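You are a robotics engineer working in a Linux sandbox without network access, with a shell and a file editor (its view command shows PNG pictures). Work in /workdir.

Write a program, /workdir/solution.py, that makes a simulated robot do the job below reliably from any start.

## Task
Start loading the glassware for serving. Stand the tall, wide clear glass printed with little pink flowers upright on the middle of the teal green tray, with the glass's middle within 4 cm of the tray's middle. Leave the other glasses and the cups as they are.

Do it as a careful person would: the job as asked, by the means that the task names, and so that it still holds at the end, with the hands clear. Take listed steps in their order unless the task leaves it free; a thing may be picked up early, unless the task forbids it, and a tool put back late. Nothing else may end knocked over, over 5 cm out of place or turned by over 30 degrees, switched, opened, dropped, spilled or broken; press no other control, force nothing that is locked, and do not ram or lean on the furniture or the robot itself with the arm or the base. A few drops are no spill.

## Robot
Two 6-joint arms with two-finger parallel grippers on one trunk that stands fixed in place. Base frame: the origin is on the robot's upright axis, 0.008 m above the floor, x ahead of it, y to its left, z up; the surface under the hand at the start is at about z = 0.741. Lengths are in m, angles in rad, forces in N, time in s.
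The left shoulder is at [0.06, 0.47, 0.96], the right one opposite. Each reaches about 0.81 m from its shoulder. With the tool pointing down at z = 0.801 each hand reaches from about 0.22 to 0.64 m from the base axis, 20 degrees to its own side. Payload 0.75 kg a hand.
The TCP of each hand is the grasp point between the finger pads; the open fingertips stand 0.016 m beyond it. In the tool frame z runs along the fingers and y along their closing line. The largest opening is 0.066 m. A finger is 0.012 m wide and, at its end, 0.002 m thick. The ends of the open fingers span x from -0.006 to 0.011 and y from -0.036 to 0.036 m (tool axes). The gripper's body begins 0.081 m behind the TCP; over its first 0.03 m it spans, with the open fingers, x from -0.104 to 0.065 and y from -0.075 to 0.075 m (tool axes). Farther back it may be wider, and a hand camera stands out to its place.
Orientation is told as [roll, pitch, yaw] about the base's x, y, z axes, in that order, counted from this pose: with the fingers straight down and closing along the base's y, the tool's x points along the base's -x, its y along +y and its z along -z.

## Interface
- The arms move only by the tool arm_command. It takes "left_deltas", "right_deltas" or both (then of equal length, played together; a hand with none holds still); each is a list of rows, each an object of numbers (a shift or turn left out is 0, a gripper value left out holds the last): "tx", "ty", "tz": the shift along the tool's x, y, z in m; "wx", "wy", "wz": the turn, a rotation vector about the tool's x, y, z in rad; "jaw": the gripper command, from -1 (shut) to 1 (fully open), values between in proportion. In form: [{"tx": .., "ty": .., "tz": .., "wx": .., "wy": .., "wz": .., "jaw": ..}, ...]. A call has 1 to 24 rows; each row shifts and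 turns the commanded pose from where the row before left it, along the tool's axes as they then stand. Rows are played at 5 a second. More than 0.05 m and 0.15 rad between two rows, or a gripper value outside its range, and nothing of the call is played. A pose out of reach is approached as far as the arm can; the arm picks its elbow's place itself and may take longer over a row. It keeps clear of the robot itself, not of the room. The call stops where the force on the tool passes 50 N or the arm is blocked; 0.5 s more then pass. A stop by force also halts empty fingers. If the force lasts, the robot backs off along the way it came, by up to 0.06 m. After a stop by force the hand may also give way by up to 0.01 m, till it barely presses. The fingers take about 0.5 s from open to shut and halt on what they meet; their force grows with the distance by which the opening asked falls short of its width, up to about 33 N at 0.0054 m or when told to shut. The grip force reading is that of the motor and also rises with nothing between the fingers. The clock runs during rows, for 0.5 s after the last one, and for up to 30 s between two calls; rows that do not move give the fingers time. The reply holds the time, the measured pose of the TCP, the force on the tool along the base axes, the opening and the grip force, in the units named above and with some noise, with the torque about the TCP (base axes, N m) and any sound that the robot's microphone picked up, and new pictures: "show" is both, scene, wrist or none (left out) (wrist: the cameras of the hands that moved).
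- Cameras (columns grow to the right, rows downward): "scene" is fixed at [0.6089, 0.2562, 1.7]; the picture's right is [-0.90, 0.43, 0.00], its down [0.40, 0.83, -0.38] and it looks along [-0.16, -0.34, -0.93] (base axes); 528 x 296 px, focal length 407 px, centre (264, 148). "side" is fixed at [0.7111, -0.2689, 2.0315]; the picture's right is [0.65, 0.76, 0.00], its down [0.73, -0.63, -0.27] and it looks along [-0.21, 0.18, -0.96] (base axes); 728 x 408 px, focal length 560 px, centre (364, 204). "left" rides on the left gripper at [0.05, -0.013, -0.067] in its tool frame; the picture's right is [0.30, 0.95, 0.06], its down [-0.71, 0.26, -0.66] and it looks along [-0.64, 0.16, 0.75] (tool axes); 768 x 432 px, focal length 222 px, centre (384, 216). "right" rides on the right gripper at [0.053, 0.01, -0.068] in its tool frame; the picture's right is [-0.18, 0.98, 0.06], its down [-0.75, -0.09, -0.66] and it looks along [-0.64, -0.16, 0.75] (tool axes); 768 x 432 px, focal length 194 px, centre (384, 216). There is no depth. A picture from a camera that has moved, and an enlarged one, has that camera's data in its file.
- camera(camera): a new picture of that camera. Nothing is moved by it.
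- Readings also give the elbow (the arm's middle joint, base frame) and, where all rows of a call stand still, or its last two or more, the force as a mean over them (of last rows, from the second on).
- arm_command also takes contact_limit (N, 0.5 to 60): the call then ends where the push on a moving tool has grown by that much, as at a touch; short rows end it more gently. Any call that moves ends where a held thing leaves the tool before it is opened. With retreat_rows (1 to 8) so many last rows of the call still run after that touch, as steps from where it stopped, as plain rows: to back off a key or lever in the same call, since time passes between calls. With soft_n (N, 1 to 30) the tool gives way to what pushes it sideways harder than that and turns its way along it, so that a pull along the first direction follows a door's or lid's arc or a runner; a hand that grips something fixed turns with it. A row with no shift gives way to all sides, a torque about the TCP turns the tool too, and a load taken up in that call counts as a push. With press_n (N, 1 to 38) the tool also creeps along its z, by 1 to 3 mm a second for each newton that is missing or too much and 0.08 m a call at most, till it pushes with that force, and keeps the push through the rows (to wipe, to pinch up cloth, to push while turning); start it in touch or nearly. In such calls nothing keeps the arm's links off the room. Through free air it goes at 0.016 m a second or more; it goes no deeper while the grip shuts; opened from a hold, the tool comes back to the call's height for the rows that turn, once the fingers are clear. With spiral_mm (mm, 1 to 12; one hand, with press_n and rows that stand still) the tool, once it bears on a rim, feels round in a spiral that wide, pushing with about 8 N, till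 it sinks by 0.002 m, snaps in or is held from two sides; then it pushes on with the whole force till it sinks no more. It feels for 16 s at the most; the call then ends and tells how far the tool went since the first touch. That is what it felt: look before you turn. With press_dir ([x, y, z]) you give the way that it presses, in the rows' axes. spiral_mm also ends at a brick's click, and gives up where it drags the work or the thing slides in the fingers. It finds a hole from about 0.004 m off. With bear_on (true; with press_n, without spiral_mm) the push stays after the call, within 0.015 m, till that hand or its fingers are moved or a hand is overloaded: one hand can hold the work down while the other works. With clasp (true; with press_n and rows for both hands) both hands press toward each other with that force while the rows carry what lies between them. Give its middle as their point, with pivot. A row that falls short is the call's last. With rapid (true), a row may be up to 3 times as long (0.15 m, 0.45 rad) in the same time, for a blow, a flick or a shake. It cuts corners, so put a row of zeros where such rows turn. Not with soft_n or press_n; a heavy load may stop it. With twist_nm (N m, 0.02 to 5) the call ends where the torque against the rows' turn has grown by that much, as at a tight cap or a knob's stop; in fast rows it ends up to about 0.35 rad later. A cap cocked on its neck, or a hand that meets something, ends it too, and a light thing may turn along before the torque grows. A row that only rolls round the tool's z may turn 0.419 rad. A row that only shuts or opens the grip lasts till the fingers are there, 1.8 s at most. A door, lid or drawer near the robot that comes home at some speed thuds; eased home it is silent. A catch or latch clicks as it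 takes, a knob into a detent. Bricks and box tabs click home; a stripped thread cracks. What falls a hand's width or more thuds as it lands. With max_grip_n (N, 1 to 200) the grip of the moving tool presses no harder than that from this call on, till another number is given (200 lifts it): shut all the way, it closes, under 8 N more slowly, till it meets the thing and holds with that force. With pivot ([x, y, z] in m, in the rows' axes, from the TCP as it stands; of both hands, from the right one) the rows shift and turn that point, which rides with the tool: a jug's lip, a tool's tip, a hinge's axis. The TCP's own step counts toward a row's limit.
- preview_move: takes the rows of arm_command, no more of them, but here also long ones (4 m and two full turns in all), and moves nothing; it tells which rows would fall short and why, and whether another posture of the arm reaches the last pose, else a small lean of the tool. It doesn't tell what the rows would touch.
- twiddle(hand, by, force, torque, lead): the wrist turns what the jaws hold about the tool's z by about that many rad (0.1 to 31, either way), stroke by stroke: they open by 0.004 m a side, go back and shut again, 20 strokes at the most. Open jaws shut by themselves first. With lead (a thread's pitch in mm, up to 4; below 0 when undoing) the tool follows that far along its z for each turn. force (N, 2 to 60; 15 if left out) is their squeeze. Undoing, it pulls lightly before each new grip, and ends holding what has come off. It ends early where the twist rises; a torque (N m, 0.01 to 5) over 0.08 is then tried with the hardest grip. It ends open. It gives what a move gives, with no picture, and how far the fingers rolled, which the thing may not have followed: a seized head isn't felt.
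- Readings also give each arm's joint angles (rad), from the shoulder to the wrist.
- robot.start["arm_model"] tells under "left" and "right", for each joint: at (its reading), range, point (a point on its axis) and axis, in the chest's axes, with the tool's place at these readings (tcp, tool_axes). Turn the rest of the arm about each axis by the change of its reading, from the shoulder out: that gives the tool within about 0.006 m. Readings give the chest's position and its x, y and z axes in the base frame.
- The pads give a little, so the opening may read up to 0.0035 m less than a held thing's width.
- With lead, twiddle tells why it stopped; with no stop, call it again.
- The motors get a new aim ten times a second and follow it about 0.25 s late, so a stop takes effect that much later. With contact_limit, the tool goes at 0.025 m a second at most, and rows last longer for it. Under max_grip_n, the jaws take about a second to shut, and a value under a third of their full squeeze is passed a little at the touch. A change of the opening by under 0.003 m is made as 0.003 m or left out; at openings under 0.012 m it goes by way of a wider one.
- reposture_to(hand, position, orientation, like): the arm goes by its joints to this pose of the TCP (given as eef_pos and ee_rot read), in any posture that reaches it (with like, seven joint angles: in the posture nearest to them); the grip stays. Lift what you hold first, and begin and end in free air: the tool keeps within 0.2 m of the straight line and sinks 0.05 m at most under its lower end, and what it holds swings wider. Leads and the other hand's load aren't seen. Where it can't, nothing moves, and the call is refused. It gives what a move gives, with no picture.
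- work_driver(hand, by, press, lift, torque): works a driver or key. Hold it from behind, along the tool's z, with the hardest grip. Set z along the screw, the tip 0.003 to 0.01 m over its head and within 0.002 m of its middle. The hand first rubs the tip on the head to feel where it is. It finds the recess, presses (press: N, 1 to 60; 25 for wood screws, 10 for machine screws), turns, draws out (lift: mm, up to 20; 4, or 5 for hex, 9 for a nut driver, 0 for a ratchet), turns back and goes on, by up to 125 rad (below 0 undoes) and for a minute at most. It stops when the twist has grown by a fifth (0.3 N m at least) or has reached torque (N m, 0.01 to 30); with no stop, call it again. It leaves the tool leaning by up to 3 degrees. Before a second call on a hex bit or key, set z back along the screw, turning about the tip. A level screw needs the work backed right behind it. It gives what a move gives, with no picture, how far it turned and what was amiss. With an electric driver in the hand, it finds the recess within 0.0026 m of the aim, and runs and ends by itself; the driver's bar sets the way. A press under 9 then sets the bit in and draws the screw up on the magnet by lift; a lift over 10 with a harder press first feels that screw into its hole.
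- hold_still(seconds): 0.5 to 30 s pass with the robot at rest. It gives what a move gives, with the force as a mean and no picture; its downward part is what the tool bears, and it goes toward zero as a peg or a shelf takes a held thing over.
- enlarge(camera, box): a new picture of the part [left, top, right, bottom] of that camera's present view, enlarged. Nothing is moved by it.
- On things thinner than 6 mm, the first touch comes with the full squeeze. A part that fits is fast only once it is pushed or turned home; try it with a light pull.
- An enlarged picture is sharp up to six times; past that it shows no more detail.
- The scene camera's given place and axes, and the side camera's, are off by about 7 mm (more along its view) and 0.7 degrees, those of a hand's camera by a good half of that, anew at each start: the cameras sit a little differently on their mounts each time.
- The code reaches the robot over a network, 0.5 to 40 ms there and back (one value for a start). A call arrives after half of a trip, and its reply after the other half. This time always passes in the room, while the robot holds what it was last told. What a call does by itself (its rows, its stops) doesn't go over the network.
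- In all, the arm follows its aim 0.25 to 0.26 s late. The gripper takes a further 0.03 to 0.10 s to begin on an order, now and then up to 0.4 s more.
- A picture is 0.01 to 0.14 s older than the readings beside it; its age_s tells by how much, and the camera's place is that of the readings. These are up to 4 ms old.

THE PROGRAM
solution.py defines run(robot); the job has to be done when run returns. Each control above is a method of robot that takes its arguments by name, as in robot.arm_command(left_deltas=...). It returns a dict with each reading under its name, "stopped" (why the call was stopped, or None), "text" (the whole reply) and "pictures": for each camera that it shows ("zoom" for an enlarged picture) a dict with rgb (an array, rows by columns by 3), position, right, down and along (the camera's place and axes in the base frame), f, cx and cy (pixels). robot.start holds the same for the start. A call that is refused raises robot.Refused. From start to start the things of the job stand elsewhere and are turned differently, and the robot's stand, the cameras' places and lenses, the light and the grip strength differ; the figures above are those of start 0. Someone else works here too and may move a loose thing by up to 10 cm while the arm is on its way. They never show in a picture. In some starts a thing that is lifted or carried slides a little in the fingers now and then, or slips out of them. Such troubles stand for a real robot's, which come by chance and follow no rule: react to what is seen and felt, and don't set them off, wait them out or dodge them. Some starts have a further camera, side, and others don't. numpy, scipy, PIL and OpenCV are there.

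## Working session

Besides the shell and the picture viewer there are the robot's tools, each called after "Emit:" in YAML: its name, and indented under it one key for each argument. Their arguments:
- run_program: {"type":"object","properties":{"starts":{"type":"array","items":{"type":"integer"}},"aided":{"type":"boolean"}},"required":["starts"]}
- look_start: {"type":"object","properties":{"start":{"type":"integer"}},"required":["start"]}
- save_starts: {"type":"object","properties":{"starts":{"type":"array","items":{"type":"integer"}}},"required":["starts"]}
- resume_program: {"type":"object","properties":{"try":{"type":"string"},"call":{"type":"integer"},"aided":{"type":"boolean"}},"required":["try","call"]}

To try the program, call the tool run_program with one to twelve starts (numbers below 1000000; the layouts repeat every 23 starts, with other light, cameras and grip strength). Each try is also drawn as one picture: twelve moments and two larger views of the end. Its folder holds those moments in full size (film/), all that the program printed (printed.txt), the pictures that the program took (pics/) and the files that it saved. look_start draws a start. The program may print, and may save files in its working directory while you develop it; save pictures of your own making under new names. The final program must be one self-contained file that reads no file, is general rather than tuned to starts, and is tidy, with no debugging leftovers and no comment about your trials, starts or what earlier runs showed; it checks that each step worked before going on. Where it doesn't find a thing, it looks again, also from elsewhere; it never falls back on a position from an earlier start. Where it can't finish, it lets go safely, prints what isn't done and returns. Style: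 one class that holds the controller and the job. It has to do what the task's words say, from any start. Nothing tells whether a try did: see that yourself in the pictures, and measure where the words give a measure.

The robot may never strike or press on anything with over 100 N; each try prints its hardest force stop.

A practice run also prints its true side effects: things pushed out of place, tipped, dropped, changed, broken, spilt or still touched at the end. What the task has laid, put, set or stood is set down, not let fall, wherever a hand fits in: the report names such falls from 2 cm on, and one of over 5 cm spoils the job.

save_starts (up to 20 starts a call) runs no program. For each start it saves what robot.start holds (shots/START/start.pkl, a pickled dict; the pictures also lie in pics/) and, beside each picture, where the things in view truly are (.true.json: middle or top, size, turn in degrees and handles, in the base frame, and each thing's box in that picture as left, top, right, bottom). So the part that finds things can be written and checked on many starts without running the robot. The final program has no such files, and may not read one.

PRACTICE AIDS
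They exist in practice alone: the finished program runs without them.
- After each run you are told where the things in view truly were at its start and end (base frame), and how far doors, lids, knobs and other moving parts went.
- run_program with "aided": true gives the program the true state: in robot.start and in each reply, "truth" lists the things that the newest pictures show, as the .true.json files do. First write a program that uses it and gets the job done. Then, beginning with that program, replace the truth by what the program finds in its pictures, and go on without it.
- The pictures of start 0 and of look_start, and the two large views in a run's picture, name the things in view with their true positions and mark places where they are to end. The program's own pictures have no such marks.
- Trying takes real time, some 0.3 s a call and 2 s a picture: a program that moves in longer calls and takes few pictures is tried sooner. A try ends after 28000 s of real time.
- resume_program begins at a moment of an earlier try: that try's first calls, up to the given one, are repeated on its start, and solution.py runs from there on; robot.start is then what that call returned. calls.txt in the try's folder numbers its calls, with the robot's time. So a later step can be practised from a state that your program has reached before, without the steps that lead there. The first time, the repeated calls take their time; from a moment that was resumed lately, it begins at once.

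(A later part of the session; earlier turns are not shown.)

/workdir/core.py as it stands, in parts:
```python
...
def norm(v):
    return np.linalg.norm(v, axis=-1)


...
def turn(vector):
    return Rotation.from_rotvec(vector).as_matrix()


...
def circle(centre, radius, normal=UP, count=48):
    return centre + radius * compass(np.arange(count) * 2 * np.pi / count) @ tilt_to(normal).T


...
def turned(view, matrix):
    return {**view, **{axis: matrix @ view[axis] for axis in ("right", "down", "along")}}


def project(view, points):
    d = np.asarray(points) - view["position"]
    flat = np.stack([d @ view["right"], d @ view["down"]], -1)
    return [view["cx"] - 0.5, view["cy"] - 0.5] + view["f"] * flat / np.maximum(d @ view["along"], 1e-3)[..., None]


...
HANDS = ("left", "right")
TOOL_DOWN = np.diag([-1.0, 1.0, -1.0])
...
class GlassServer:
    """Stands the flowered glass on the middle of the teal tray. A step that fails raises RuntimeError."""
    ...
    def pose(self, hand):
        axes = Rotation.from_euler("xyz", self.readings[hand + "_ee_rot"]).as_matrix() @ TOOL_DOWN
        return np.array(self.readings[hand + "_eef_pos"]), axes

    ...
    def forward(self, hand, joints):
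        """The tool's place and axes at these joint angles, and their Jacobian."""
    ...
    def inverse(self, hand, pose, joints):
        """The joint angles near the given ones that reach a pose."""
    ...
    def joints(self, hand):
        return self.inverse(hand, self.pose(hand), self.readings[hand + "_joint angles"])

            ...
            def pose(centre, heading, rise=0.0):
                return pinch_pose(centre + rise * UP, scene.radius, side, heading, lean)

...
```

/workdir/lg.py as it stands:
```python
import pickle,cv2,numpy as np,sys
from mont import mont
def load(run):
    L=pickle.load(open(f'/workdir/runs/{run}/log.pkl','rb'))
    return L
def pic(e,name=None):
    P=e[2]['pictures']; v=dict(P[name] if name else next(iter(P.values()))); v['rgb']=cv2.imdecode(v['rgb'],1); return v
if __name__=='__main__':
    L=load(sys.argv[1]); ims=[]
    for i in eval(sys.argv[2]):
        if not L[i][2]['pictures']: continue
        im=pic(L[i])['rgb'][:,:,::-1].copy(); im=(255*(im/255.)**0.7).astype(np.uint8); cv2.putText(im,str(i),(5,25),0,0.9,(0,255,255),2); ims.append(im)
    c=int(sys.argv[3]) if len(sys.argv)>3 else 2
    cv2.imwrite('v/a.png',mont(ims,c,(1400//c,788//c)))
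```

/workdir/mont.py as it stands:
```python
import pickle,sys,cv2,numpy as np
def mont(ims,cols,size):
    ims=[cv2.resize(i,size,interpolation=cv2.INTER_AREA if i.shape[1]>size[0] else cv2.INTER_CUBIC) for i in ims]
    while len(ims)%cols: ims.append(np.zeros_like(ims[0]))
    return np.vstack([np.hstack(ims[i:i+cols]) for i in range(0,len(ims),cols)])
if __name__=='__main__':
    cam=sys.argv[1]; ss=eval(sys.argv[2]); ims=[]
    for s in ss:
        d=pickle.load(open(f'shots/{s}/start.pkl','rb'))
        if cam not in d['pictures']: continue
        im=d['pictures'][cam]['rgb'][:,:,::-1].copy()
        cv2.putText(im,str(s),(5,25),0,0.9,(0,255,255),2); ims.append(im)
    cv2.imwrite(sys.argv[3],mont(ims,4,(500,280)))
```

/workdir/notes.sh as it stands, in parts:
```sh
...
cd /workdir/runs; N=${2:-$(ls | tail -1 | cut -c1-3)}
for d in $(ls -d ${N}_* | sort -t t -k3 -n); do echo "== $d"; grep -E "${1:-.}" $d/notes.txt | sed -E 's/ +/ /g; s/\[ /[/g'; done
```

View /workdir/runs/009_start1/film.png

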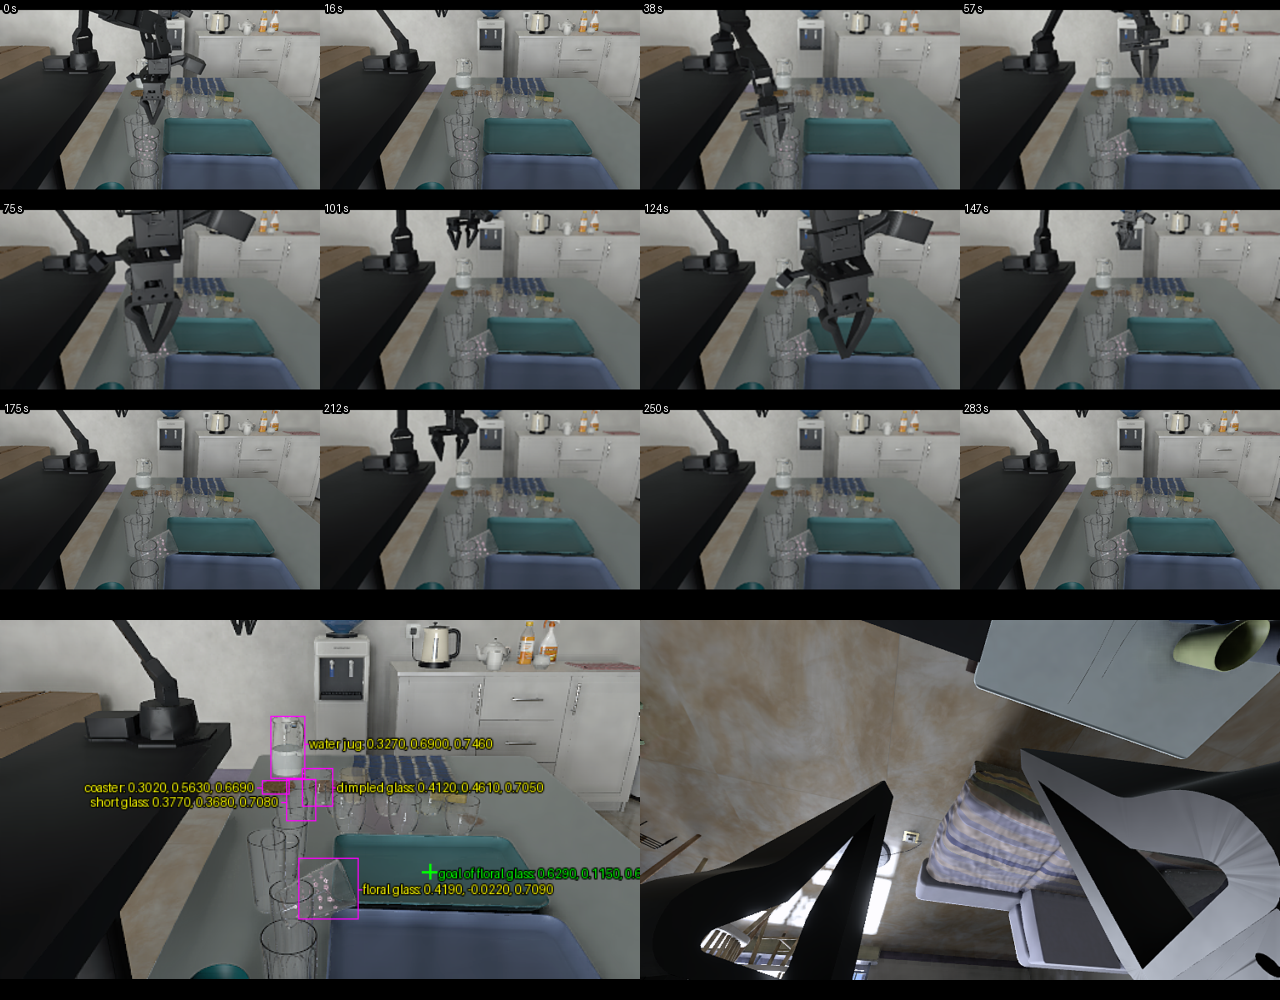

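```bash
cd /workdir && cat > calls.py <<'E'
import sys,lg,numpy as np
np.set_printoptions(precision=3,suppress=True,linewidth=200)
L=lg.load(sys.argv[1]); h=sys.argv[3] if len(sys.argv)>3 else 'left'
for i in eval(sys.argv[2]):
    n,kw,r=L[i]
    if n!='arm_command': continue
    rows=kw.get(h+'_deltas')
    if rows is None: print(i,'other hand'); continue
    tot=np.array([[x.get(k,0) for k in('tx','ty','tz','wx','wy','wz')] for x in rows]).sum(0)
    t=[l for l in r['text'].split('\n') if not l.startswith(('left_','right_','time','chest','truth'))]
    print(i,len(rows),tot,np.array(r[h+'_eef_pos']),np.array(r[h+'_joint angles']),' '.join(t)[:260])
E
python3 calls.py 009_start4 "range(14,70)"; python3 calls.py 009_start2 "range(22,50)"; python3 -c "
import lg,pprint
m=lg.load('009_start4')[0][2]['arm_model']['left']; print(m)"
```

```text
14 24 [-0.188 -0.351  0.159  0.076 -0.157  0.645] [0.473 0.281 0.942] [ 0.436  0.269  0.     1.623 -0.019  1.087  0.319] left joints allow a turn about the tool's z of: [3.316, -2.618]
15 16 [ 0.003 -0.301  0.092  0.104 -0.06   0.34 ] [ 0.405 -0.011  0.863] [ 0.97   0.782  0.     1.038 -0.075  1.084  0.527] left joints allow a turn about the tool's z of: [3.491, -2.443]
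18 4 [ 0.024  0.     0.048 -0.035 -0.063  0.02 ] [ 0.396 -0.011  0.815] [ 1.005  0.798  0.     1.192 -0.175  0.878  0.613] left joints allow a turn about the tool's z of: [3.665, -2.443]
20 3 [-0.002 -0.007  0.03  -0.001 -0.013  0.001] [ 0.401 -0.019  0.782] [ 1.009  0.892  0.     1.124 -0.187  0.859  0.625] left joints allow a turn about the tool's z of: [3.665, -2.443]
22 5 [-0.     0.001  0.032 -0.027  0.021  0.008] [ 0.409 -0.027  0.753] [ 1.009  1.002  0.     1.009 -0.197  0.885  0.625] left joints allow a turn about the tool's z of: [3.665, -2.443]
24 3 [-0.012 -0.001 -0.018  0.05  -0.06  -0.02 ] [ 0.41  -0.025  0.749] [ 1.     0.983  0.     1.072 -0.194  0.805  0.625] left joints allow a turn about the tool's z of: [3.665, -2.443]
26 4 [ 0.002  0.007 -0.02   0.033 -0.064 -0.007] [ 0.407 -0.014  0.767] [ 0.995  0.867  0.     1.251 -0.22   0.668  0.66 ] left joints allow a turn about the tool's z of: [3.665, -2.269]
28 4 [0 0 0 0 0 0] [ 0.407 -0.012  0.766] [ 0.993  0.866  0.     1.262 -0.222  0.66   0.658] left joints allow a turn about the tool's z of: [3.665, -2.269]
30 5 [-0.014 -0.008 -0.034  0.001  0.001  0.001] [ 0.402 -0.013  0.794] [ 1.     0.817  0.     1.246 -0.206  0.744  0.646] left joints allow a turn about the tool's z of: [3.665, -2.269]
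32 16 [-0.066  0.255  0.031 -0.026  0.021 -0.069] [0.581 0.172 0.799] [0.504 0.812 0.    1.241 0.073 0.703 0.049] left joints allow a turn about the tool's z of: [2.967, -2.967]
34 2 [0.005 0.    0.007 0.003 0.002 0.001] [0.582 0.171 0.796] [0.503 0.82  0.    1.241 0.08  0.688 0.035] left joints allow a turn about the tool's z of: [2.967, -2.967]
35 1 [ 0.005 -0.001  0.003 -0.004  0.014 -0.003] [0.58  0.173 0.791] [0.503 0.827 0.    1.243 0.075 0.693 0.045] left joints allow a turn about the tool's z of: [2.967, -2.967]
36 1 [-0.001  0.     0.004  0.001 -0.011  0.   ] [0.581 0.173 0.787] [0.503 0.833 0.    1.243 0.073 0.682 0.049] left joints allow a turn about the tool's z of: [2.967, -2.967]
37 1 [ 0.002 -0.     0.004  0.004  0.001  0.001] [0.581 0.173 0.784] [0.503 0.841 0.    1.243 0.075 0.674 0.049] left joints allow a turn about the tool's z of: [2.967, -2.967]
38 1 [ 0.001  0.     0.004 -0.    -0.    -0.   ] [0.582 0.172 0.783] [0.503 0.843 0.    1.246 0.079 0.66  0.047] left joints allow a turn about the tool's z of: [2.967, -2.967]
39 1 [-0.005 -0.     0.001  0.001 -0.014  0.001] [0.583 0.171 0.783] [0.503 0.846 0.    1.243 0.084 0.653 0.044] left joints allow a turn about the tool's z of: [2.967, -2.967]
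40 1 [ 0.008  0.002  0.006 -0.005  0.014  0.004] [0.586 0.17  0.783] [0.503 0.848 0.    1.243 0.08  0.637 0.044] left joints allow a turn about the tool's z of: [2.967, -2.967]
41 1 [ 0.003  0.     0.004 -0.     0.01   0.   ] [0.586 0.17  0.783] [0.503 0.848 0.    1.243 0.082 0.639 0.037] left joints allow a turn about the tool's z of: [2.967, -2.967]
42 1 [-0.014 -0.001 -0.016  0.006 -0.034 -0.003] [0.585 0.17  0.782] [0.503 0.848 0.    1.241 0.084 0.642 0.04 ] left joints allow a turn about the tool's z of: [2.967, -2.967]
43 6 [0 0 0 0 0 0] [0.585 0.17  0.782] [0.503 0.848 0.    1.241 0.084 0.648 0.038] left joints allow a turn about the tool's z of: [2.967, -2.967]
44 8 [-0.021 -0.002 -0.065  0.001 -0.029 -0.006] [0.577 0.176 0.832] [0.499 0.728 0.    1.292 0.082 0.71  0.047] left joints allow a turn about the tool's z of: [2.967, -2.967]
45 4 [ 0.002  0.001 -0.06  -0.001  0.003  0.005] [0.557 0.191 0.887] [0.494 0.567 0.    1.382 0.077 0.784 0.047] left joints allow a turn about the tool's z of: [2.967, -2.967]
46 24 [ 0.275  0.38  -0.256 -0.275  0.348 -0.824] [0.264 0.57  1.063] [-0.485 -0.457  0.     2.004  0.033  1.562 -0.035] left joints allow a turn about the tool's z of: [2.967, -2.967]
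47 5 [ 0.027  0.018 -0.021 -0.007  0.019 -0.073] [0.229 0.574 1.079] [-0.578 -0.527  0.     2.     0.028  1.674 -0.056] left joints allow a turn about the tool's z of: [2.967, -2.967]
57 24 [-0.343 -0.313  0.211  0.039 -0.219  1.198] [0.527 0.262 0.905] [ 0.428  0.461  0.     1.459 -0.028  1.009 -0.234] left joints allow a turn about the tool's z of: [2.793, -3.142]
58 9 [-0.086 -0.105  0.052  0.038 -0.054  0.261] [0.527 0.123 0.863] [ 0.649  0.735  0.     1.127 -0.035  1.033 -0.281] left joints allow a turn about the tool's z of: [2.793, -3.316]
61 3 [ 0.012 -0.004  0.045 -0.065 -0.021  0.016] [0.529 0.122 0.821] [ 0.668  0.77   0.     1.222 -0.117  0.857 -0.223] left joints allow a turn about the tool's z of: [2.793, -3.142]
63 3 [-0.002 -0.002  0.031  0.02  -0.008 -0.007] [0.532 0.118 0.786] [ 0.665  0.852  0.     1.19  -0.094  0.817 -0.236] left joints allow a turn about the tool's z of: [2.793, -3.316]
65 5 [-0.003 -0.002  0.032 -0.011  0.019  0.004] [0.552 0.106 0.778] [ 0.665  0.929  0.     1.073 -0.117  0.822 -0.223] left joints allow a turn about the tool's z of: [2.793, -3.142]
67 6 [0 0 0 0 0 0] [0.543 0.11  0.755] [ 0.668  0.967  0.     1.07  -0.113  0.836 -0.225] left joints allow a turn about the tool's z of: [2.793, -3.142]
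68 8 [-0.019  0.009 -0.071 -0.011 -0.04   0.002] [0.539 0.113 0.805] [ 0.67   0.855  0.     1.114 -0.115  0.892 -0.223] left joints allow a turn about the tool's z of: [2.793, -3.142]
69 4 [ 0.001 -0.    -0.06   0.001  0.001 -0.006] [0.522 0.119 0.864] [ 0.681  0.702  0.     1.194 -0.112  0.962 -0.223] left joints allow a turn about the tool's z of: [2.793, -3.142]
22 24 [-0.341 -0.334  0.143  0.097 -0.293  1.246] [0.431 0.121 0.975] [ 0.752  0.36   0.     1.386  0.005  1.133 -0.241] left joints allow a turn about the tool's z of: [2.793, -3.316]
23 10 [-0.103 -0.129  0.05   0.072 -0.082  0.318] [ 0.38  -0.025  0.949] [ 0.993  0.635  0.     1.031  0.009  1.145 -0.29 ] left joints allow a turn about the tool's z of: [2.618, -3.316]
26 5 [ 0.005 -0.026  0.058 -0.061 -0.026  0.062] [ 0.377 -0.044  0.903] [ 1.037  0.677  0.     1.131 -0.072  0.935 -0.227] left joints allow a turn about the tool's z of: [2.793, -3.316]
28 5 [-0.007 -0.013  0.031  0.019 -0.001  0.034] [ 0.372 -0.062  0.873] [ 1.056  0.761  0.     1.077 -0.063  0.909 -0.257] left joints allow a turn about the tool's z of: [2.618, -3.316]
30 7 [ 0.002 -0.002  0.035 -0.014  0.     0.001] [ 0.378 -0.075  0.85 ] [ 1.059  0.838  0.     1.019 -0.073  0.871 -0.248] left joints allow a turn about the tool's z of: [2.793, -3.316]
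32 3 [ 0.01   0.001  0.01  -0.003  0.019 -0.004] [ 0.358 -0.078  0.819] [ 1.096  0.878  0.     1.038 -0.093  0.857 -0.26 ] left joints allow a turn about the tool's z of: [2.793, -3.316]
34 4 [ 0.     0.009 -0.002  0.025  0.057 -0.068] [ 0.361 -0.074  0.816] [ 1.082  0.929  0.     0.929 -0.066  0.993 -0.241] left joints allow a turn about the tool's z of: [2.793, -3.316]
36 4 [0 0 0 0 0 0] [ 0.362 -0.073  0.816] [ 1.08   0.93   0.     0.927 -0.061  0.993 -0.241] left joints allow a turn about the tool's z of: [2.793, -3.316]
38 6 [-0.005  0.004 -0.042  0.021  0.026  0.001] [ 0.357 -0.066  0.816] [ 1.08   0.929  0.     0.916 -0.056  1.052 -0.25 ] left hand out of reach, approached as far as the arm can: row 4 (row 4: the arm would meet the other arm; short by 0.009 m and 0.0 rad) left joints allow a turn about the tool's z of: [2.793, -3.316]
40 18 [ 0.112  0.262 -0.012  0.002  0.023 -0.09 ] [ 0.357 -0.066  0.816] [ 1.08   0.929  0.     0.916 -0.056  1.052 -0.25 ] left hand out of reach, approached as far as the arm can: row 1 (row 1: the arm would meet the other arm; short by 0.037 m and 0.017 rad) left joints allow a turn about the tool's z of: [2.793, -3.316]
42 1 [-0.     0.    -0.    -0.    -0.001 -0.   ] [ 0.357 -0.066  0.816] [ 1.08   0.929  0.     0.916 -0.056  1.052 -0.25 ] left joints allow a turn about the tool's z of: [2.793, -3.316]
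43 1 [ 0.004 -0.001  0.008 -0.     0.004 -0.003] [ 0.358 -0.068  0.816] [ 1.08   0.929  0.     0.92  -0.056  1.038 -0.25 ] left joints allow a turn about the tool's z of: [2.793, -3.316]
44 1 [ 0.    -0.002  0.004 -0.002  0.     0.004] [ 0.358 -0.068  0.816] [ 1.08   0.929  0.     0.92  -0.056  1.04  -0.25 ] left joints allow a turn about the tool's z of: [2.793, -3.316]
45 1 [ 0.001 -0.     0.004  0.    -0.     0.   ] [ 0.358 -0.069  0.816] [ 1.082  0.929  0.     0.92  -0.056  1.037 -0.246] left joints allow a turn about the tool's z of: [2.793, -3.316]
46 1 [-0.006  0.003 -0.015 -0.004 -0.014 -0.001] [ 0.357 -0.068  0.817] [ 1.084  0.929  0.     0.916 -0.059  1.044 -0.241] left joints allow a turn about the tool's z of: [2.793, -3.316]
47 6 [0 0 0 0 0 0] [ 0.357 -0.068  0.816] [ 1.084  0.929  0.     0.92  -0.063  1.04  -0.241] left joints allow a turn about the tool's z of: [2.793, -3.316]
48 8 [-0.018  0.006 -0.073 -0.01  -0.038  0.   ] [ 0.357 -0.068  0.816] [ 1.084  0.929  0.     0.92  -0.063  1.04  -0.241] left hand out of reach, approached as far as the arm can: row 1 (row 1: the arm would meet the other arm; short by 0.021 m and 0.017 rad) left joints allow a turn about the tool's z of: [2.793, -3.316]
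49 4 [ 0.005 -0.002 -0.056  0.004  0.014 -0.005] [ 0.354 -0.063  0.833] [ 1.084  0.881  0.     0.955 -0.063  1.056 -0.241] left hand out of reach, approached as far as the arm can: row 2 (row 2: the arm would meet the other arm; short by 0.007 m and 0.0 rad) left joints allow a turn about the tool's z of: [2.793, 0.0]
{'at': [0.59743, 0.36163, 0.0, 1.41825, 0.00052, 1.37567, 0.5962], 'range': [[-3.05433, 3.05433], [-1.81514, 1.22173], [0.0, 0.0], [0.03491, 3.10669], [-3.05433, 3.05433], [-1.8326, 2.19911], [-3.05433, 3.05433]], 'point': [[0.06, 0.47, -0.048], [0.06, 0.47, 0.0], [0.06, 0.47, 0.0], [0.1938, 0.379, 0.2595], [0.3556, 0.2689, 0.218], [0.4365, 0.2139, 0.1972], [0.4352, 0.2147, 0.0925]], 'axis': [[0.0, 0.0, -1.0], [0.5625, 0.8268, 0.0], [0.0, 0.0, 0.0], [0.5625, 0.8268, 0.0], [-0.8088, 0.5502, 0.2077], [0.5624, 0.8269, -0.0005], [0.0119, -0.0075, 0.9999]], 'slides': [False, False, False, False, False, False, False], 'tcp': [0.4342, 0.2154, -0.0025], 'tool_axes': [[-0.9999, 0.0003, 0.0111], [0.0004, 1.0, 0.0075], [-0.0111, 0.0075, -0.9999]]}
```

```bash
cd /workdir && for s in 5 6 7 9 10 12 18; do echo == $s; cat runs/009_start$s/notes.txt | sed -E 's/ +/ /g; s/\[ /[/g' | grep -vE "op 0.03|route|let_go" | cut -c1-200; done
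```

```text
== 5
[12] survey [0.432 -0.029 0.893] r 0.0453 way [0.251 0.171 -0. ] [('side', 1.0, 1.0, 18)] | true [0.436, -0.028, 0.819] tilt 0 ([0.748, 0.89], 0.0455)
[12] plan left 1 [30. -53. -58.] {'gap': 14, 'room': 54, 'spare': -7}
[28] rim tcp [398 -59 890] op 0.0035 c [-2 52 2] d [-5 6 8] n [-4 -2] cov 0.7 err | true [0.435, -0.031, 0.82] tilt 2
[30] rim tcp [384 -57 928] op 0.0032 c [-2 51 1] d [0 -1 0] n [-1 -1] cov 0.68 err | true [0.418, -0.029, 0.857] tilt 1
[31] carry done [629 114 932] 48.0
[32] rim tcp [629 114 932] op 0.0026 c [7 48 11] d [9 -4 10] n [2 5] cov 0.72 err | true [0.658, 0.134, 0.846] tilt 7
[39] set_down done [633 111 905] 54.2
[53] survey [0.686 0.135 0.898] r 0.0458 way [0.02 0.001 -0. ] [('scene', 1.0, 0.98, 14)] | true [0.669, 0.135, 0.824] tilt 0 ([0.753, 0.895], 0.0455)
== 6
[12] survey [0.452 -0.021 0.89 ] r 0.0445 way [0.213 0.207 -0. ] [('side', 1.0, 1.0, 16)] | true [0.446, -0.028, 0.822] tilt 0 ([0.752, 0.892], 0.045)
[12] plan left 1 [25. -51. -55.] {'gap': 17, 'room': 31, 'spare': 13}
[28] rim tcp [412 -54 888] op 0.0037 c [3 43 -12] d [3 -1 -5] n [0 6] cov 0.53 err | true [0.449, -0.023, 0.822] tilt 1
[30] rim tcp [416 -49 910] op 0.0034 c [4 43 -12] d [2 0 -1] n [1 5] cov 0.57 err | true [0.45, -0.017, 0.845] tilt 2
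[31] carry done [628 155 913] 51.8
[32] rim tcp [628 155 913] op 0.0034 c [5 43 -13] d [3 0 -1] n [1 7] cov 0.73 err | true [0.659, 0.181, 0.845] tilt 4
[39] set_down done [632 152 891] 58.4
[48] survey [0.673 0.179 0.894] r 0.0450 way [-0.01 0.001 -0. ] [('scene', 1.0, 1.0, 10), ('side', 1.0, 1.0, 29)] | true [0.667, 0.179, 0.827] tilt 0 ([0.757, 0.896], 0.045)
== 7
[6] survey [0.371 -0.058 0.883] r 0.0434 way [0.245 0.206 -0. ] [('scene', 0.73, 1.0, 8), ('side', 0.92, 0.92, 24)] | true [0.37, -0.054, 0.807] tilt 0 ([0.74, 0.875], 0.0435)
[6] plan left 1 [15. -69. -70.] {'gap': 28, 'room': 25, 'spare': 15}
[22] rim tcp [334 -76 852] op 0.0042 c [-7 40 -15] d [-6 -6 1] n [-2 -2] cov 0.65 err | true [0.367, -0.061, 0.808] tilt 1
[24] rim tcp [335 -68 880] op 0.0042 c [-7 39 -15] d [0 0 0] n [0 -4] cov 0.75 err | true [0.368, -0.052, 0.836] tilt 2
[25] carry done [582 132 892] 42.7
[26] rim tcp [582 132 892] op 0.0042 c [-6 39 -10] d [1 0 5] n [3 -4] cov 0.68 err | true [0.617, 0.147, 0.848] tilt 2
[35] set_down done [588 130 856] 51.0
[45] survey [0.625 0.144 0.884] r 0.0433 way [-0.003 0.01 -0. ] [('side', 0.92, 0.92, 11)] | true [0.622, 0.145, 0.812] tilt 0 ([0.744, 0.879], 0.0435)
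== 9
[7] survey [0.369 -0.044 0.881] r 0.0422 way [0.254 0.177 -0. ] [('side', 0.95, 1.0, 18), ('scene', 0.73, 1.0, 21)] | true [0.372, -0.035, 0.815] tilt 0 ([0.749, 0.881], 0.0425)
[7] plan left 1 [15. -59. -61.] {'gap': 28, 'room': 29, 'spare': -2}
[19] rim tcp [333 -57 876] op 0.0038 c [-1 40 -4] d [-3 -4 -1] n [0 2] cov 0.67 err | true [0.374, -0.039, 0.816] tilt 2
[21] rim tcp [331 -53 902] op 0.0038 c [0 40 -3] d [1 0 0] n [2 2] cov 0.7 err | true [0.371, -0.034, 0.841] tilt 1
[22] carry done [586 123 912] 42.0
[23] rim tcp [586 123 912] op 0.0028 c [0 40 -2] d [1 0 2] n [1 8] cov 0.77 err | true [0.622, 0.136, 0.847] tilt 3
[31] set_down done [586 121 885] 49.5
[43] survey [0.618 0.122 0.881] r 0.0424 way [0.003 0.01 -0. ] [('side', 0.92, 0.98, 9)] | true [0.624, 0.132, 0.82] tilt 0 ([0.754, 0.885], 0.0425)
== 10
[7] survey [0.398 0.177 0.775] r 0.0390 way [0.041 0.267 -0. ] [('side', 1.0, 0.78, 26)] | true [0.387, 0.183, 0.715] tilt 0 ([0.654, 0.776], 0.0395)
[7] plan left -1 [0. -41. -44.] {'gap': 42, 'room': 139, 'spare': 173}
[19] rim tcp [404 211 768] op 0.0032 c [5 -46 3] d [5 -5 8] n [-2 8] cov 0.78 err | true [0.383, 0.184, 0.715] tilt 1
[21] rim tcp [408 221 805] op 0.0028 c [6 -46 4] d [0 0 0] n [0 3] cov 0.77 err | true [0.386, 0.198, 0.75] tilt 4
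[22] carry done [452 480 811] 38.7
[23] rim tcp [452 480 811] op 0.0024 c [8 -40 4] d [3 6 0] n [-4 -4] cov 0.78 err | true [0.428, 0.452, 0.746] tilt 2
[31] set_down done [455 480 782] 45.9
[41] survey [0.436 0.441 0.776] r 0.0392 way [0.003 0.003 -0. ] [('side', 1.0, 0.95, 26)] | true [0.43, 0.45, 0.719] tilt 0 ([0.658, 0.78], 0.0395)
== 12
[12] survey [0.365 -0.123 0.864] r 0.0434 way [0.245 0.151 -0. ] [('side', 1.0, 0.95, 29)] | true [0.359, -0.129, 0.794] tilt 0 ([0.726, 0.863], 0.044)
[12] plan left 1 [30. -63. -69.] {'gap': 12, 'room': 15, 'spare': -3}
[26] rim tcp [322 -152 854] op 0.0049 c [1 42 -8] d [-3 -3 0] n [1 0] cov 0.55 err | true [0.359, -0.132, 0.795] tilt 1
[28] rim tcp [322 -148 880] op 0.0049 c [1 40 -9] d [0 -2 -2] n [1 1] cov 0.52 err | true [0.358, -0.127, 0.82] tilt 1
[29] carry done [562 6 891] 44.7
[30] rim tcp [562 6 891] op 0.0049 c [1 38 -11] d [0 -4 -3] n [2 3] cov 0.5 err | true [0.599, 0.02, 0.83] tilt 1
[36] set_down done [564 3 859] 50.6
[49] survey [0.602 0.022 0.865] r 0.0436 way [0.008 0.006 -0. ] [('side', 0.98, 1.0, 25)] | true [0.601, 0.017, 0.798] tilt 0 ([0.73, 0.867], 0.044)
== 18
[6] survey [0.488 -0.039 0.887] r 0.0441 way [0.215 0.213 -0. ] [('side', 1.0, 1.0, 20), ('scene', 0.78, 1.0, 22)] | true [0.492, -0.035, 0.824] tilt 0 ([0.756, 0.893], 0.044)
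[6] plan left 1 [35. -50. -55.] {'gap': 12, 'room': 29, 'spare': 3}
[21] rim tcp [460 -59 898] op 0.0044 c [1 40 -2] d [-5 -3 3] n [4 5] cov 0.58 err | true [0.492, -0.041, 0.825] tilt 1
[23] rim tcp [456 -51 928] op 0.0044 c [2 36 -6] d [0 -4 -3] n [5 6] cov 0.63 err | true [0.49, -0.031, 0.854] tilt 1
[24] carry done [671 160 936] 36.9
[25] rim tcp [671 160 936] op 0.0041 c [4 36 -1] d [3 -4 2] n [3 12] cov 0.65 err | true [0.704, 0.176, 0.847] tilt 4
[33] set_down done [676 154 915] 44.4
[56] survey [0.741 0.204 0.898] r 0.0482 way [-0.037 -0.03 -0. ] [('right', 1.0, 1.0, 21)] | true [0.71, 0.169, 0.829] tilt 0 ([0.76, 0.897], 0.044)
[56] plan_pinch RAISED the flowered glass is out of reach
[103] survey [0.722 0.152 0.896] r 0.0476 way [-0.017 0.022 -0. ] [('left', 1.0, 0.95, 6)] | true [0.71, 0.169, 0.829] tilt 0 ([0.76, 0.897], 0.044)
[103] plan_pinch RAISED the flowered glass is out of reach
```

```bash
cd /workdir && python3 lg.py 009_start4 "[21,23,25,29,64,66]" 2
```

```text
(no output)
```

View /workdir/v/a.png

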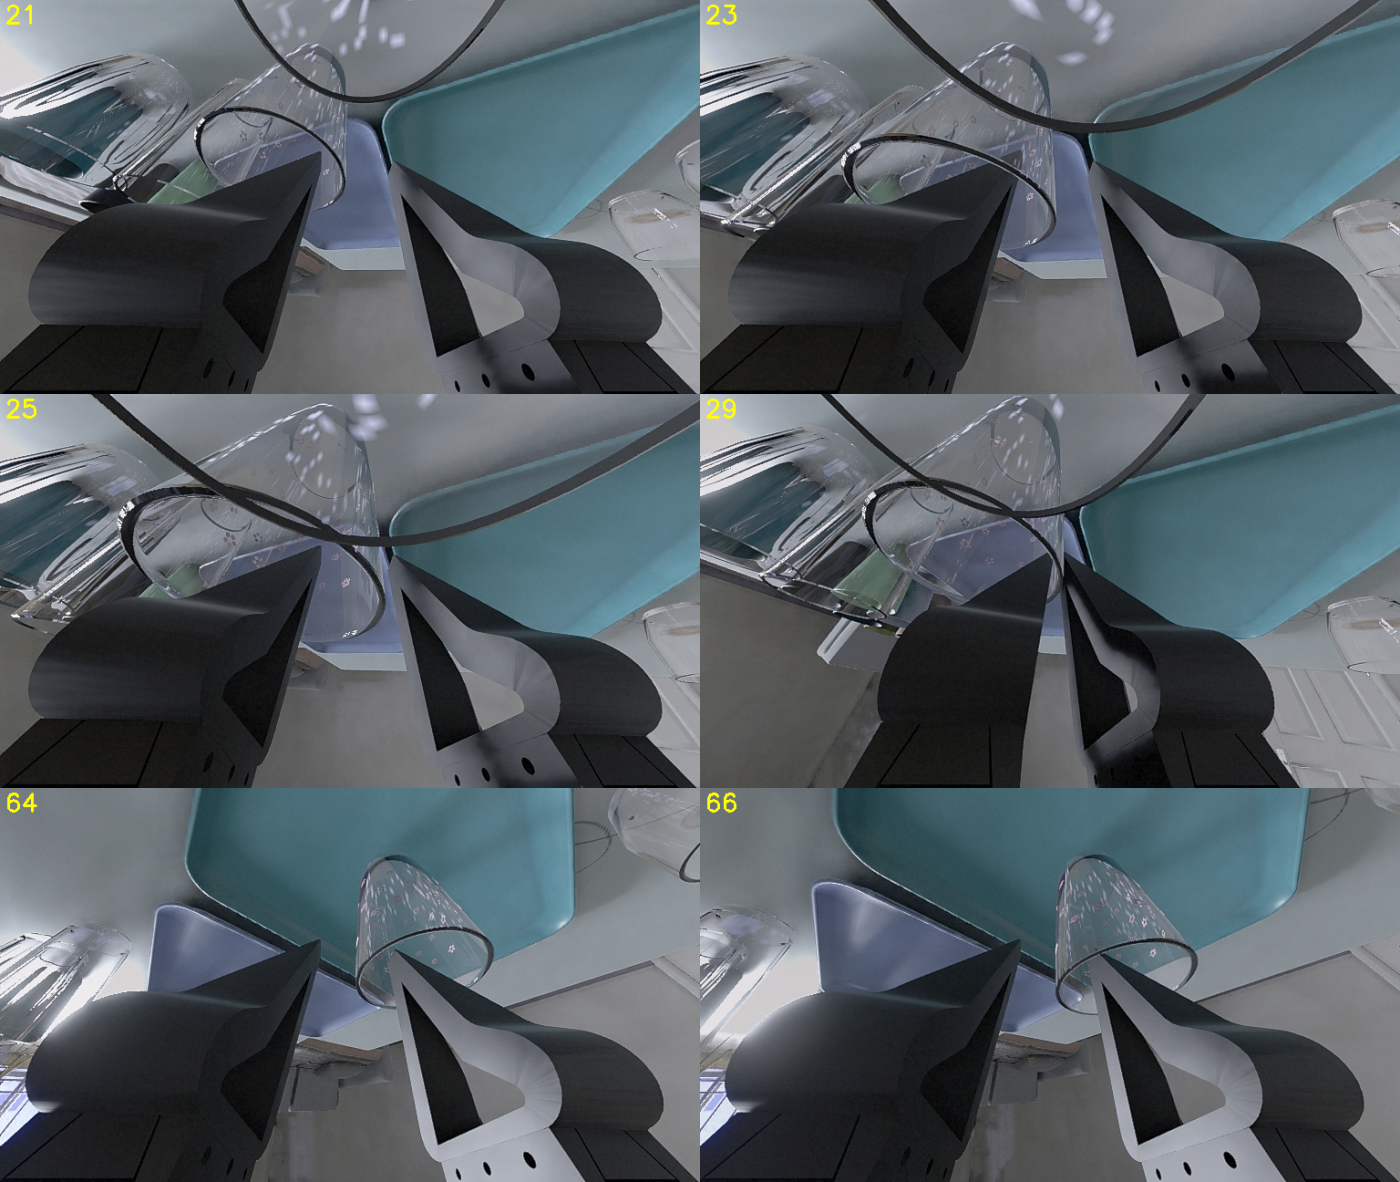

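```bash
cd /workdir && cat > lag.py <<'E'
import sys,lg,numpy as np,core,pickle
from core import *
np.set_printoptions(precision=0,suppress=True,linewidth=200)
def table(run,h='left'):
    L=lg.load(run)
    class R: pass
    r=R(); r.start=dict(L[0][2]); J=GlassServer(r)
    p,A=J.pose(h); q=J.joints(h); qa=q.copy(); out=[]
    for i,(n,kw,rep) in enumerate(L):
        rows=kw.get(h+'_deltas') if n=='arm_command' else None
        if not rows: continue
        path=[]
        for x in rows:
            p=p+A@[x.get(k,0) for k in('tx','ty','tz')]; A=A@turn([x.get(k,0) for k in('wx','wy','wz')])
            qa=J.inverse(h,(p,A),qa); path.append(qa)
        J.readings=rep; q0,q=q,J.joints(h)
        if rep['stopped'] or 'out of reach' in rep['text']: break
        out.append(dict(i=i,n=len(rows),q0=q0,q=q,qa=qa,path=np.array(path),op=rep[h+'_opening'],out=norm((J.pose(h)[0]-J.shoulder[h])[:2]),F=rep[h+'_ft_force'],T=rep[h+'_ft_torque'],J=J.forward(h,q)[2]))
    return out
if __name__=='__main__':
  for run in sys.argv[1:]:
    print(run)
    for o in table(run)[:16]:
        k=[0,1,3,4,5,6]
        print('%3d %2d out %.2f op %4.1f'%(o['i'],o['n'],o['out'],o['op']*1e3),'moved',' '.join('%5d'%v for v in (o['q']-o['q0'])[k]*1e3),' lag',' '.join('%4d'%v for v in (o['qa']-o['q'])[k]*1e3))
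E
python3 lag.py 009_start1 009_start4 009_start6 009_start12 009_start17 009_start10
```

```text
009_start1
  1 24 out 0.21 op 66.0 moved -1038  -753   506    15   240  -528  lag   20   -6   -1  -20    3   17
  2  3 out 0.20 op 66.0 moved   -33   -21     7    -2    16   -17  lag   18  -10   -2  -17    5   17
 10 24 out 0.45 op 36.0 moved  1052   775  -407   -34  -533  -168  lag    4   18  -13    0   -7   -3
 11 16 out 0.59 op 36.0 moved   571   498  -587     0     4   -96  lag    1    6   -2   15   -6   -7
 14  5 out 0.60 op 36.0 moved    20    68    83   -58  -180    45  lag    4   10    2   14   -4   -6
 16  3 out 0.61 op 36.0 moved     0    97   -80     3    -8     0  lag    0    4    0   21  -12  -13
 18  4 out 0.62 op 36.0 moved    -3    82   -54    16   -34   -17  lag    0    9   -8   15   -7   -4
 20  3 out 0.62 op 36.0 moved     1     0   -22    -8    25     3  lag    3  -25   -6   11   -1    3
 22  2 out 0.62 op 36.0 moved     0     1   -10    -6    10    13  lag   -1  -34   -6   14    0   -2
 24  4 out 0.62 op  2.4 moved     0     0    -6    -3     4     6  lag   -1  -34    0   17   -3   -9
 26  6 out 0.61 op  2.4 moved     0   -55   -11    24   103   -12  lag   -1  -38  -11   16   -1   -8
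009_start4
  1 24 out 0.23 op 66.0 moved -1020  -793   559    17   234  -555  lag   14  -17    4  -19    2   18
  2  6 out 0.20 op 66.0 moved  -126   -86    20     2    64   -68  lag   24  -15    2  -19    4   24
 14 24 out 0.45 op 36.0 moved   986   787  -375   -41  -585   347  lag    4   23  -15   -6   -5    5
 15 16 out 0.59 op 36.0 moved   533   512  -583   -52    -3   206  lag    2   12   -5    8   -4   -5
 18  4 out 0.59 op 36.0 moved    35    16   152  -100  -206    86  lag    1   17   -2    8   -4   -4
 20  3 out 0.60 op 36.0 moved     3    94   -65   -13   -19    13  lag    3   12   -7    7  -12   -1
 22  5 out 0.61 op 36.0 moved     0   109  -115    -9    26    -1  lag    0   12   -7    6   -2   -6
 24  3 out 0.61 op 36.0 moved    -8   -20    63     6   -81    -1  lag   -1  -35    7    9   -8    1
 26  4 out 0.60 op 36.0 moved    -5  -112   177   -28  -135    38  lag    0  -33    8    7  -11   -2
 28  4 out 0.59 op  3.4 moved    -1    -3    11    -3    -8     0  lag    0  -29   -2   11   -2   -2
 30  5 out 0.59 op  2.5 moved     7   -49   -14    19    82   -16  lag    2  -41   -9    8   -2   -2
 32 16 out 0.60 op  2.3 moved  -495    -2    -7   276   -38  -594  lag   -3    4  -11    0    0    0
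 34  2 out 0.60 op  2.3 moved    -1     7    -1     8   -15   -14  lag   -1    6    3   -1   -4    6
 35  1 out 0.60 op  2.3 moved     0     5     3    -5     4    10  lag    2    6    2   -2   -2    9
 36  1 out 0.60 op  2.3 moved     0     7     0     0    -8     2  lag    2    6    2   -1  -11    5
 37  1 out 0.60 op  2.3 moved     0     7     0     1   -10     1  lag    2    6    3    4   -9   -2
009_start6
  1 24 out 0.26 op 66.0 moved -1160  -425   470    18   -35  -618  lag   10  -18   -4  -17    7   11
  2 14 out 0.20 op 66.0 moved  -518  -181   135     0    52  -274  lag   19  -26    1  -15    0   18
 13 24 out 0.44 op 36.0 moved  1124   632  -420  -104  -466   109  lag    5    9   -9  -13   -8    7
 14 18 out 0.60 op 36.0 moved   722   482  -583   -78   -52    69  lag    0    0    8    0  -10    0
 17  3 out 0.60 op 36.0 moved     5     1   134   -20  -206    44  lag    1  -14   17   -3  -15    5
 19  4 out 0.62 op 36.0 moved    -9   101   -54     8   -26    -4  lag   -6    3    4   11  -17  -10
 21  5 out 0.63 op 36.0 moved   -15    77   -37    11   -52   -14  lag   -3    4    0    0  -15   -2
 23  4 out 0.63 op 36.0 moved    -6     0   -27    37    39   -24  lag   -2  -31    1    1   -2    0
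 25  2 out 0.63 op 36.0 moved    -6    10   -47    20    60   -14  lag   -3    4    1    0   -4   -2
 27  4 out 0.63 op  3.7 moved    -1     1    -3     0     0    -2  lag   -1    2    5    1   -3    0
 29  5 out 0.63 op  3.4 moved    -2    16  -118   -12   150   -13  lag   -2    1   -5   -2    0   -5
 31 18 out 0.65 op  3.4 moved  -539   132  -257   259   123  -657  lag   -3  -14   22   -1  -17  -10
 33  3 out 0.65 op  3.4 moved     0     3    44    10   -44    -6  lag   -2  -30   24   -3  -18  -10
 34  1 out 0.65 op  3.4 moved     0     0    14     0   -22   -16  lag   -1  -34   30   -9  -14    3
 35  1 out 0.65 op  3.7 moved     0    -3    12    -2   -13     0  lag   -2  -29   29   -6  -13    6
 36  1 out 0.65 op  3.7 moved     0    -7    21     1   -19     0  lag   -5   -8   17   -7   -5    4
009_start12
  1 21 out 0.20 op 66.1 moved  -432 -1021   960    11    37  -954  lag    8    0    1   -8    7    6
 13 24 out 0.62 op 36.1 moved   707  1172  -958  -185  -685   173  lag    1   14  -15    3   -1    1
 14  1 out 0.62 op 36.1 moved     3     9   -13    -1     0     3  lag    1   12  -12    3    0   -1
 17  5 out 0.64 op 36.1 moved     8    98     8   -33  -131    40  lag    0   10   -1   11  -10   -3
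 19  4 out 0.66 op 36.1 moved   -10    99   -83    20   -36   -10  lag   -3    8   -6    8   -8   -5
 21  5 out 0.67 op 36.1 moved   -16   135  -182    42    72   -46  lag   -3   11   -9    7    1   -1
 23  2 out 0.67 op 36.1 moved    -1     0   -18    14    20   -10  lag   -3  -30   -4    6    0    1
 25  4 out 0.68 op  4.9 moved    -1     0     0     3     0     0  lag   -1  -29   -4    2    1    2
 27  6 out 0.67 op  4.9 moved    -2   -30   -31    13    74   -11  lag   -4  -46  -13    6    3   -9
 29 18 out 0.68 op  4.9 moved  -518   154  -333   361   206  -702  lag   -1  -18   29   -3  -22  -11
 31  5 out 0.68 op  4.9 moved     0     7    88    12   -89   -35  lag   -1  -27   31    0  -16    0
 32  1 out 0.69 op  4.9 moved     0    -7    19     2   -17     6  lag   -2  -33   51    2  -28   -4
 33  1 out 0.69 op  4.9 moved     0   -13    29     6   -23    -7  lag    0  -17   30   -2  -15   -6
 34  1 out 0.69 op  4.6 moved     0    -8    20     2   -21    -9  lag    0   39   17   -9   -4    0
 35  1 out 0.69 op  4.6 moved     0    12   -25     0    14     0  lag    0   29   37   -6  -18    1
 36  1 out 0.69 op  4.6 moved     0     4    -7     1     2     0  lag   -1   13   26   -4   -6    1
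009_start17
  1  6 out 0.20 op 66.1 moved   239  -148   -24     3   168   -22  lag    5  -14  -10    1    8    0
  7 24 out 0.45 op 36.0 moved -1078   731  -490   -34  -415  -228  lag    0    6  -11  -10   -9    3
  8  2 out 0.46 op 36.0 moved   -18    18   -19     0    -1    -4  lag    0    0   -5   -9  -10    3
 11  5 out 0.45 op 36.0 moved    15     0   179   -34  -182    34  lag    2  -39   14  -13  -12   11
 13  4 out 0.45 op 36.0 moved     1    23    55   -21  -106    23  lag    1    0   14  -14  -15    9
 15  7 out 0.46 op 36.0 moved    -6    62    34     1  -112     0  lag   -4    2    7   -7   -4    2
 17  4 out 0.46 op  3.2 moved    -2     3     0     3     0    -8  lag   -1   -1    7  -10   -3   10
 19  6 out 0.46 op  4.0 moved   -17   -16   -86    23   127   -31  lag    0  -40  -11  -12    5    5
 21 19 out 0.60 op  2.9 moved  -580   513  -895   152   389  -654  lag   -7  -12    0  -11   -7   -4
 23  1 out 0.60 op  2.9 moved     0     1     6     1   -17    -2  lag   -7   -8    2  -11    0   -2
 24  1 out 0.60 op  2.9 moved     0     1     3     3    -1    -3  lag   -3   -8   11  -15   -7    6
 25  1 out 0.60 op  2.9 moved     0     0     0     0    -2     0  lag   -3  -14   23  -15  -17    4
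 26  1 out 0.60 op  3.2 moved     1     0    27     5   -27    -5  lag   -8  -13    6  -20   -2    8
 27  1 out 0.60 op  3.6 moved     1     0    19    -4   -22     0  lag  -11    0   -2  -15    8    6
 28  1 out 0.60 op  3.8 moved     0     0     4     0    -4     0  lag  -11    2    1  -14   10    4
 29  1 out 0.60 op  3.8 moved     0     0     0     0     0     0  lag  -10    4   11  -14  -10    4
009_start10
  1 22 out 0.20 op 66.0 moved  -830  -557  -175     3   722  -310  lag    8  -14   -9   -6    5   11
  8 24 out 0.45 op 36.0 moved  1045   934  -441    70  -481  -149  lag    2    6   -7    4   -1   -1
  9  4 out 0.46 op 36.0 moved    60    60   -61     0     2    -5  lag    2    5   -4    9    2   -5
 12  6 out 0.43 op 36.0 moved    -1   -29   266    45  -263   -49  lag   -2  -27    8   13   -6   -8
 14  4 out 0.43 op 36.0 moved    25    49    23     0   -90    16  lag    3    5    9    4   -8    1
 16  7 out 0.43 op 36.0 moved     8    74     5     5   -73     0  lag    3    8   -2   12   -9   -7
 18  4 out 0.43 op  3.2 moved     0     0     0     5   -14    -4  lag    2    7   -2    7    4   -2
 20  7 out 0.43 op  2.8 moved    -1   -59   -54   -78   167    60  lag    0  -37   -9    0    6    6
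 22 18 out 0.39 op  2.4 moved  -649   -95   148     3   -41  -706  lag   -2  -37    8   -7   -4    5
 24  4 out 0.39 op  2.4 moved     0    32    12     0   -52     0  lag   -2    2    6    1   -2   -4
 25  1 out 0.39 op  2.4 moved     0    15    -5     7     0   -11  lag    2   -1   -1   -2   -7    2
 26  1 out 0.39 op  2.4 moved     0     7     4     0   -11    -1  lag    2    0    9   -8   -6    9
 27  1 out 0.39 op  2.4 moved     0     6     0     0    -3     0  lag    2    3    7   -8  -13    8
 28  1 out 0.39 op  2.4 moved     0     2     0     1   -12    -1  lag    2   10   12   -8  -10    9
 29  1 out 0.39 op  2.4 moved     0     0     0    -1    -6     0  lag    2   19   12   -6  -14    8
 30  1 out 0.40 op  2.4 moved     0    -1     1    -1    -7     1  lag    1   30   11   -5  -17    6
```

```bash
cd /workdir && cat > fing.py <<'E'
import pickle,numpy as np,cv2
from core import *
from mont import mont
def tv(s,h):
    d=pickle.load(open(f'/workdir/shots/{s}/start.pkl','rb')); v=d['pictures'][h]
    A=Rotation.from_euler('xyz',d[h+'_ee_rot']).as_matrix()@TOOL_DOWN; p=np.array(d[h+'_eef_pos'])
    w=turned(v,A.T); w['position']=(v['position']-p)@A
    return w,d[h+'_opening']
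if __name__=='__main__':
    ims=[]
    for s in range(6):
        for h in HANDS:
            w,op=tv(s,h)
            c=project(w,np.array([0.0,0,0.0])).astype(int)
            x0,y0=c[0]-160,c[1]-60
            im=w['rgb'][max(y0,0):y0+180,x0:x0+320,::-1]; im=(255*(im/255.)**0.6).astype(np.uint8); im=cv2.resize(im,None,fx=1.5,fy=1.5,interpolation=cv2.INTER_CUBIC)
            for sd in(-1,1):
                for x,sl in((-0.003,-0.344),(0.008,0.344)):
                    for t in (0,0.01,0.02,0.03):
                        q=(project(w,np.array([x+sl*t,sd*op/2,0.016-t]))-[x0,y0]+0.5)*1.5
                        cv2.circle(im,tuple(q.astype(int)),1,(0,0,255),-1)
            ims.append(im); print(s,h,w['position'].round(4),w['f'],w['rgb'].shape)
    cv2.imwrite('v/a.png',mont(ims,3,(480,270)))
E
python3 fing.py
```

```text
0 left [ 0.0504 -0.0134 -0.0678] 222.1 (432, 768, 3)
0 right [ 0.0534  0.011  -0.0684] 193.8 (432, 768, 3)
1 left [ 0.0551 -0.0159 -0.0718] 237.3 (432, 768, 3)
1 right [ 0.0525  0.0109 -0.0712] 237.7 (432, 768, 3)
2 left [ 0.054  -0.0157 -0.0713] 213.1 (432, 768, 3)
2 right [ 0.0496  0.0188 -0.0696] 237.9 (432, 768, 3)
3 left [ 0.0532 -0.009  -0.0707] 208.3 (432, 768, 3)
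3 right [ 0.0471  0.0147 -0.0684] 206.5 (432, 768, 3)
4 left [ 0.0575 -0.0103 -0.072 ] 202.3 (432, 768, 3)
4 right [ 0.053   0.0138 -0.0674] 233.2 (432, 768, 3)
5 left [ 0.0504 -0.0149 -0.0735] 195.8 (432, 768, 3)
5 right [ 0.0483  0.0144 -0.0693] 199.5 (432, 768, 3)
```

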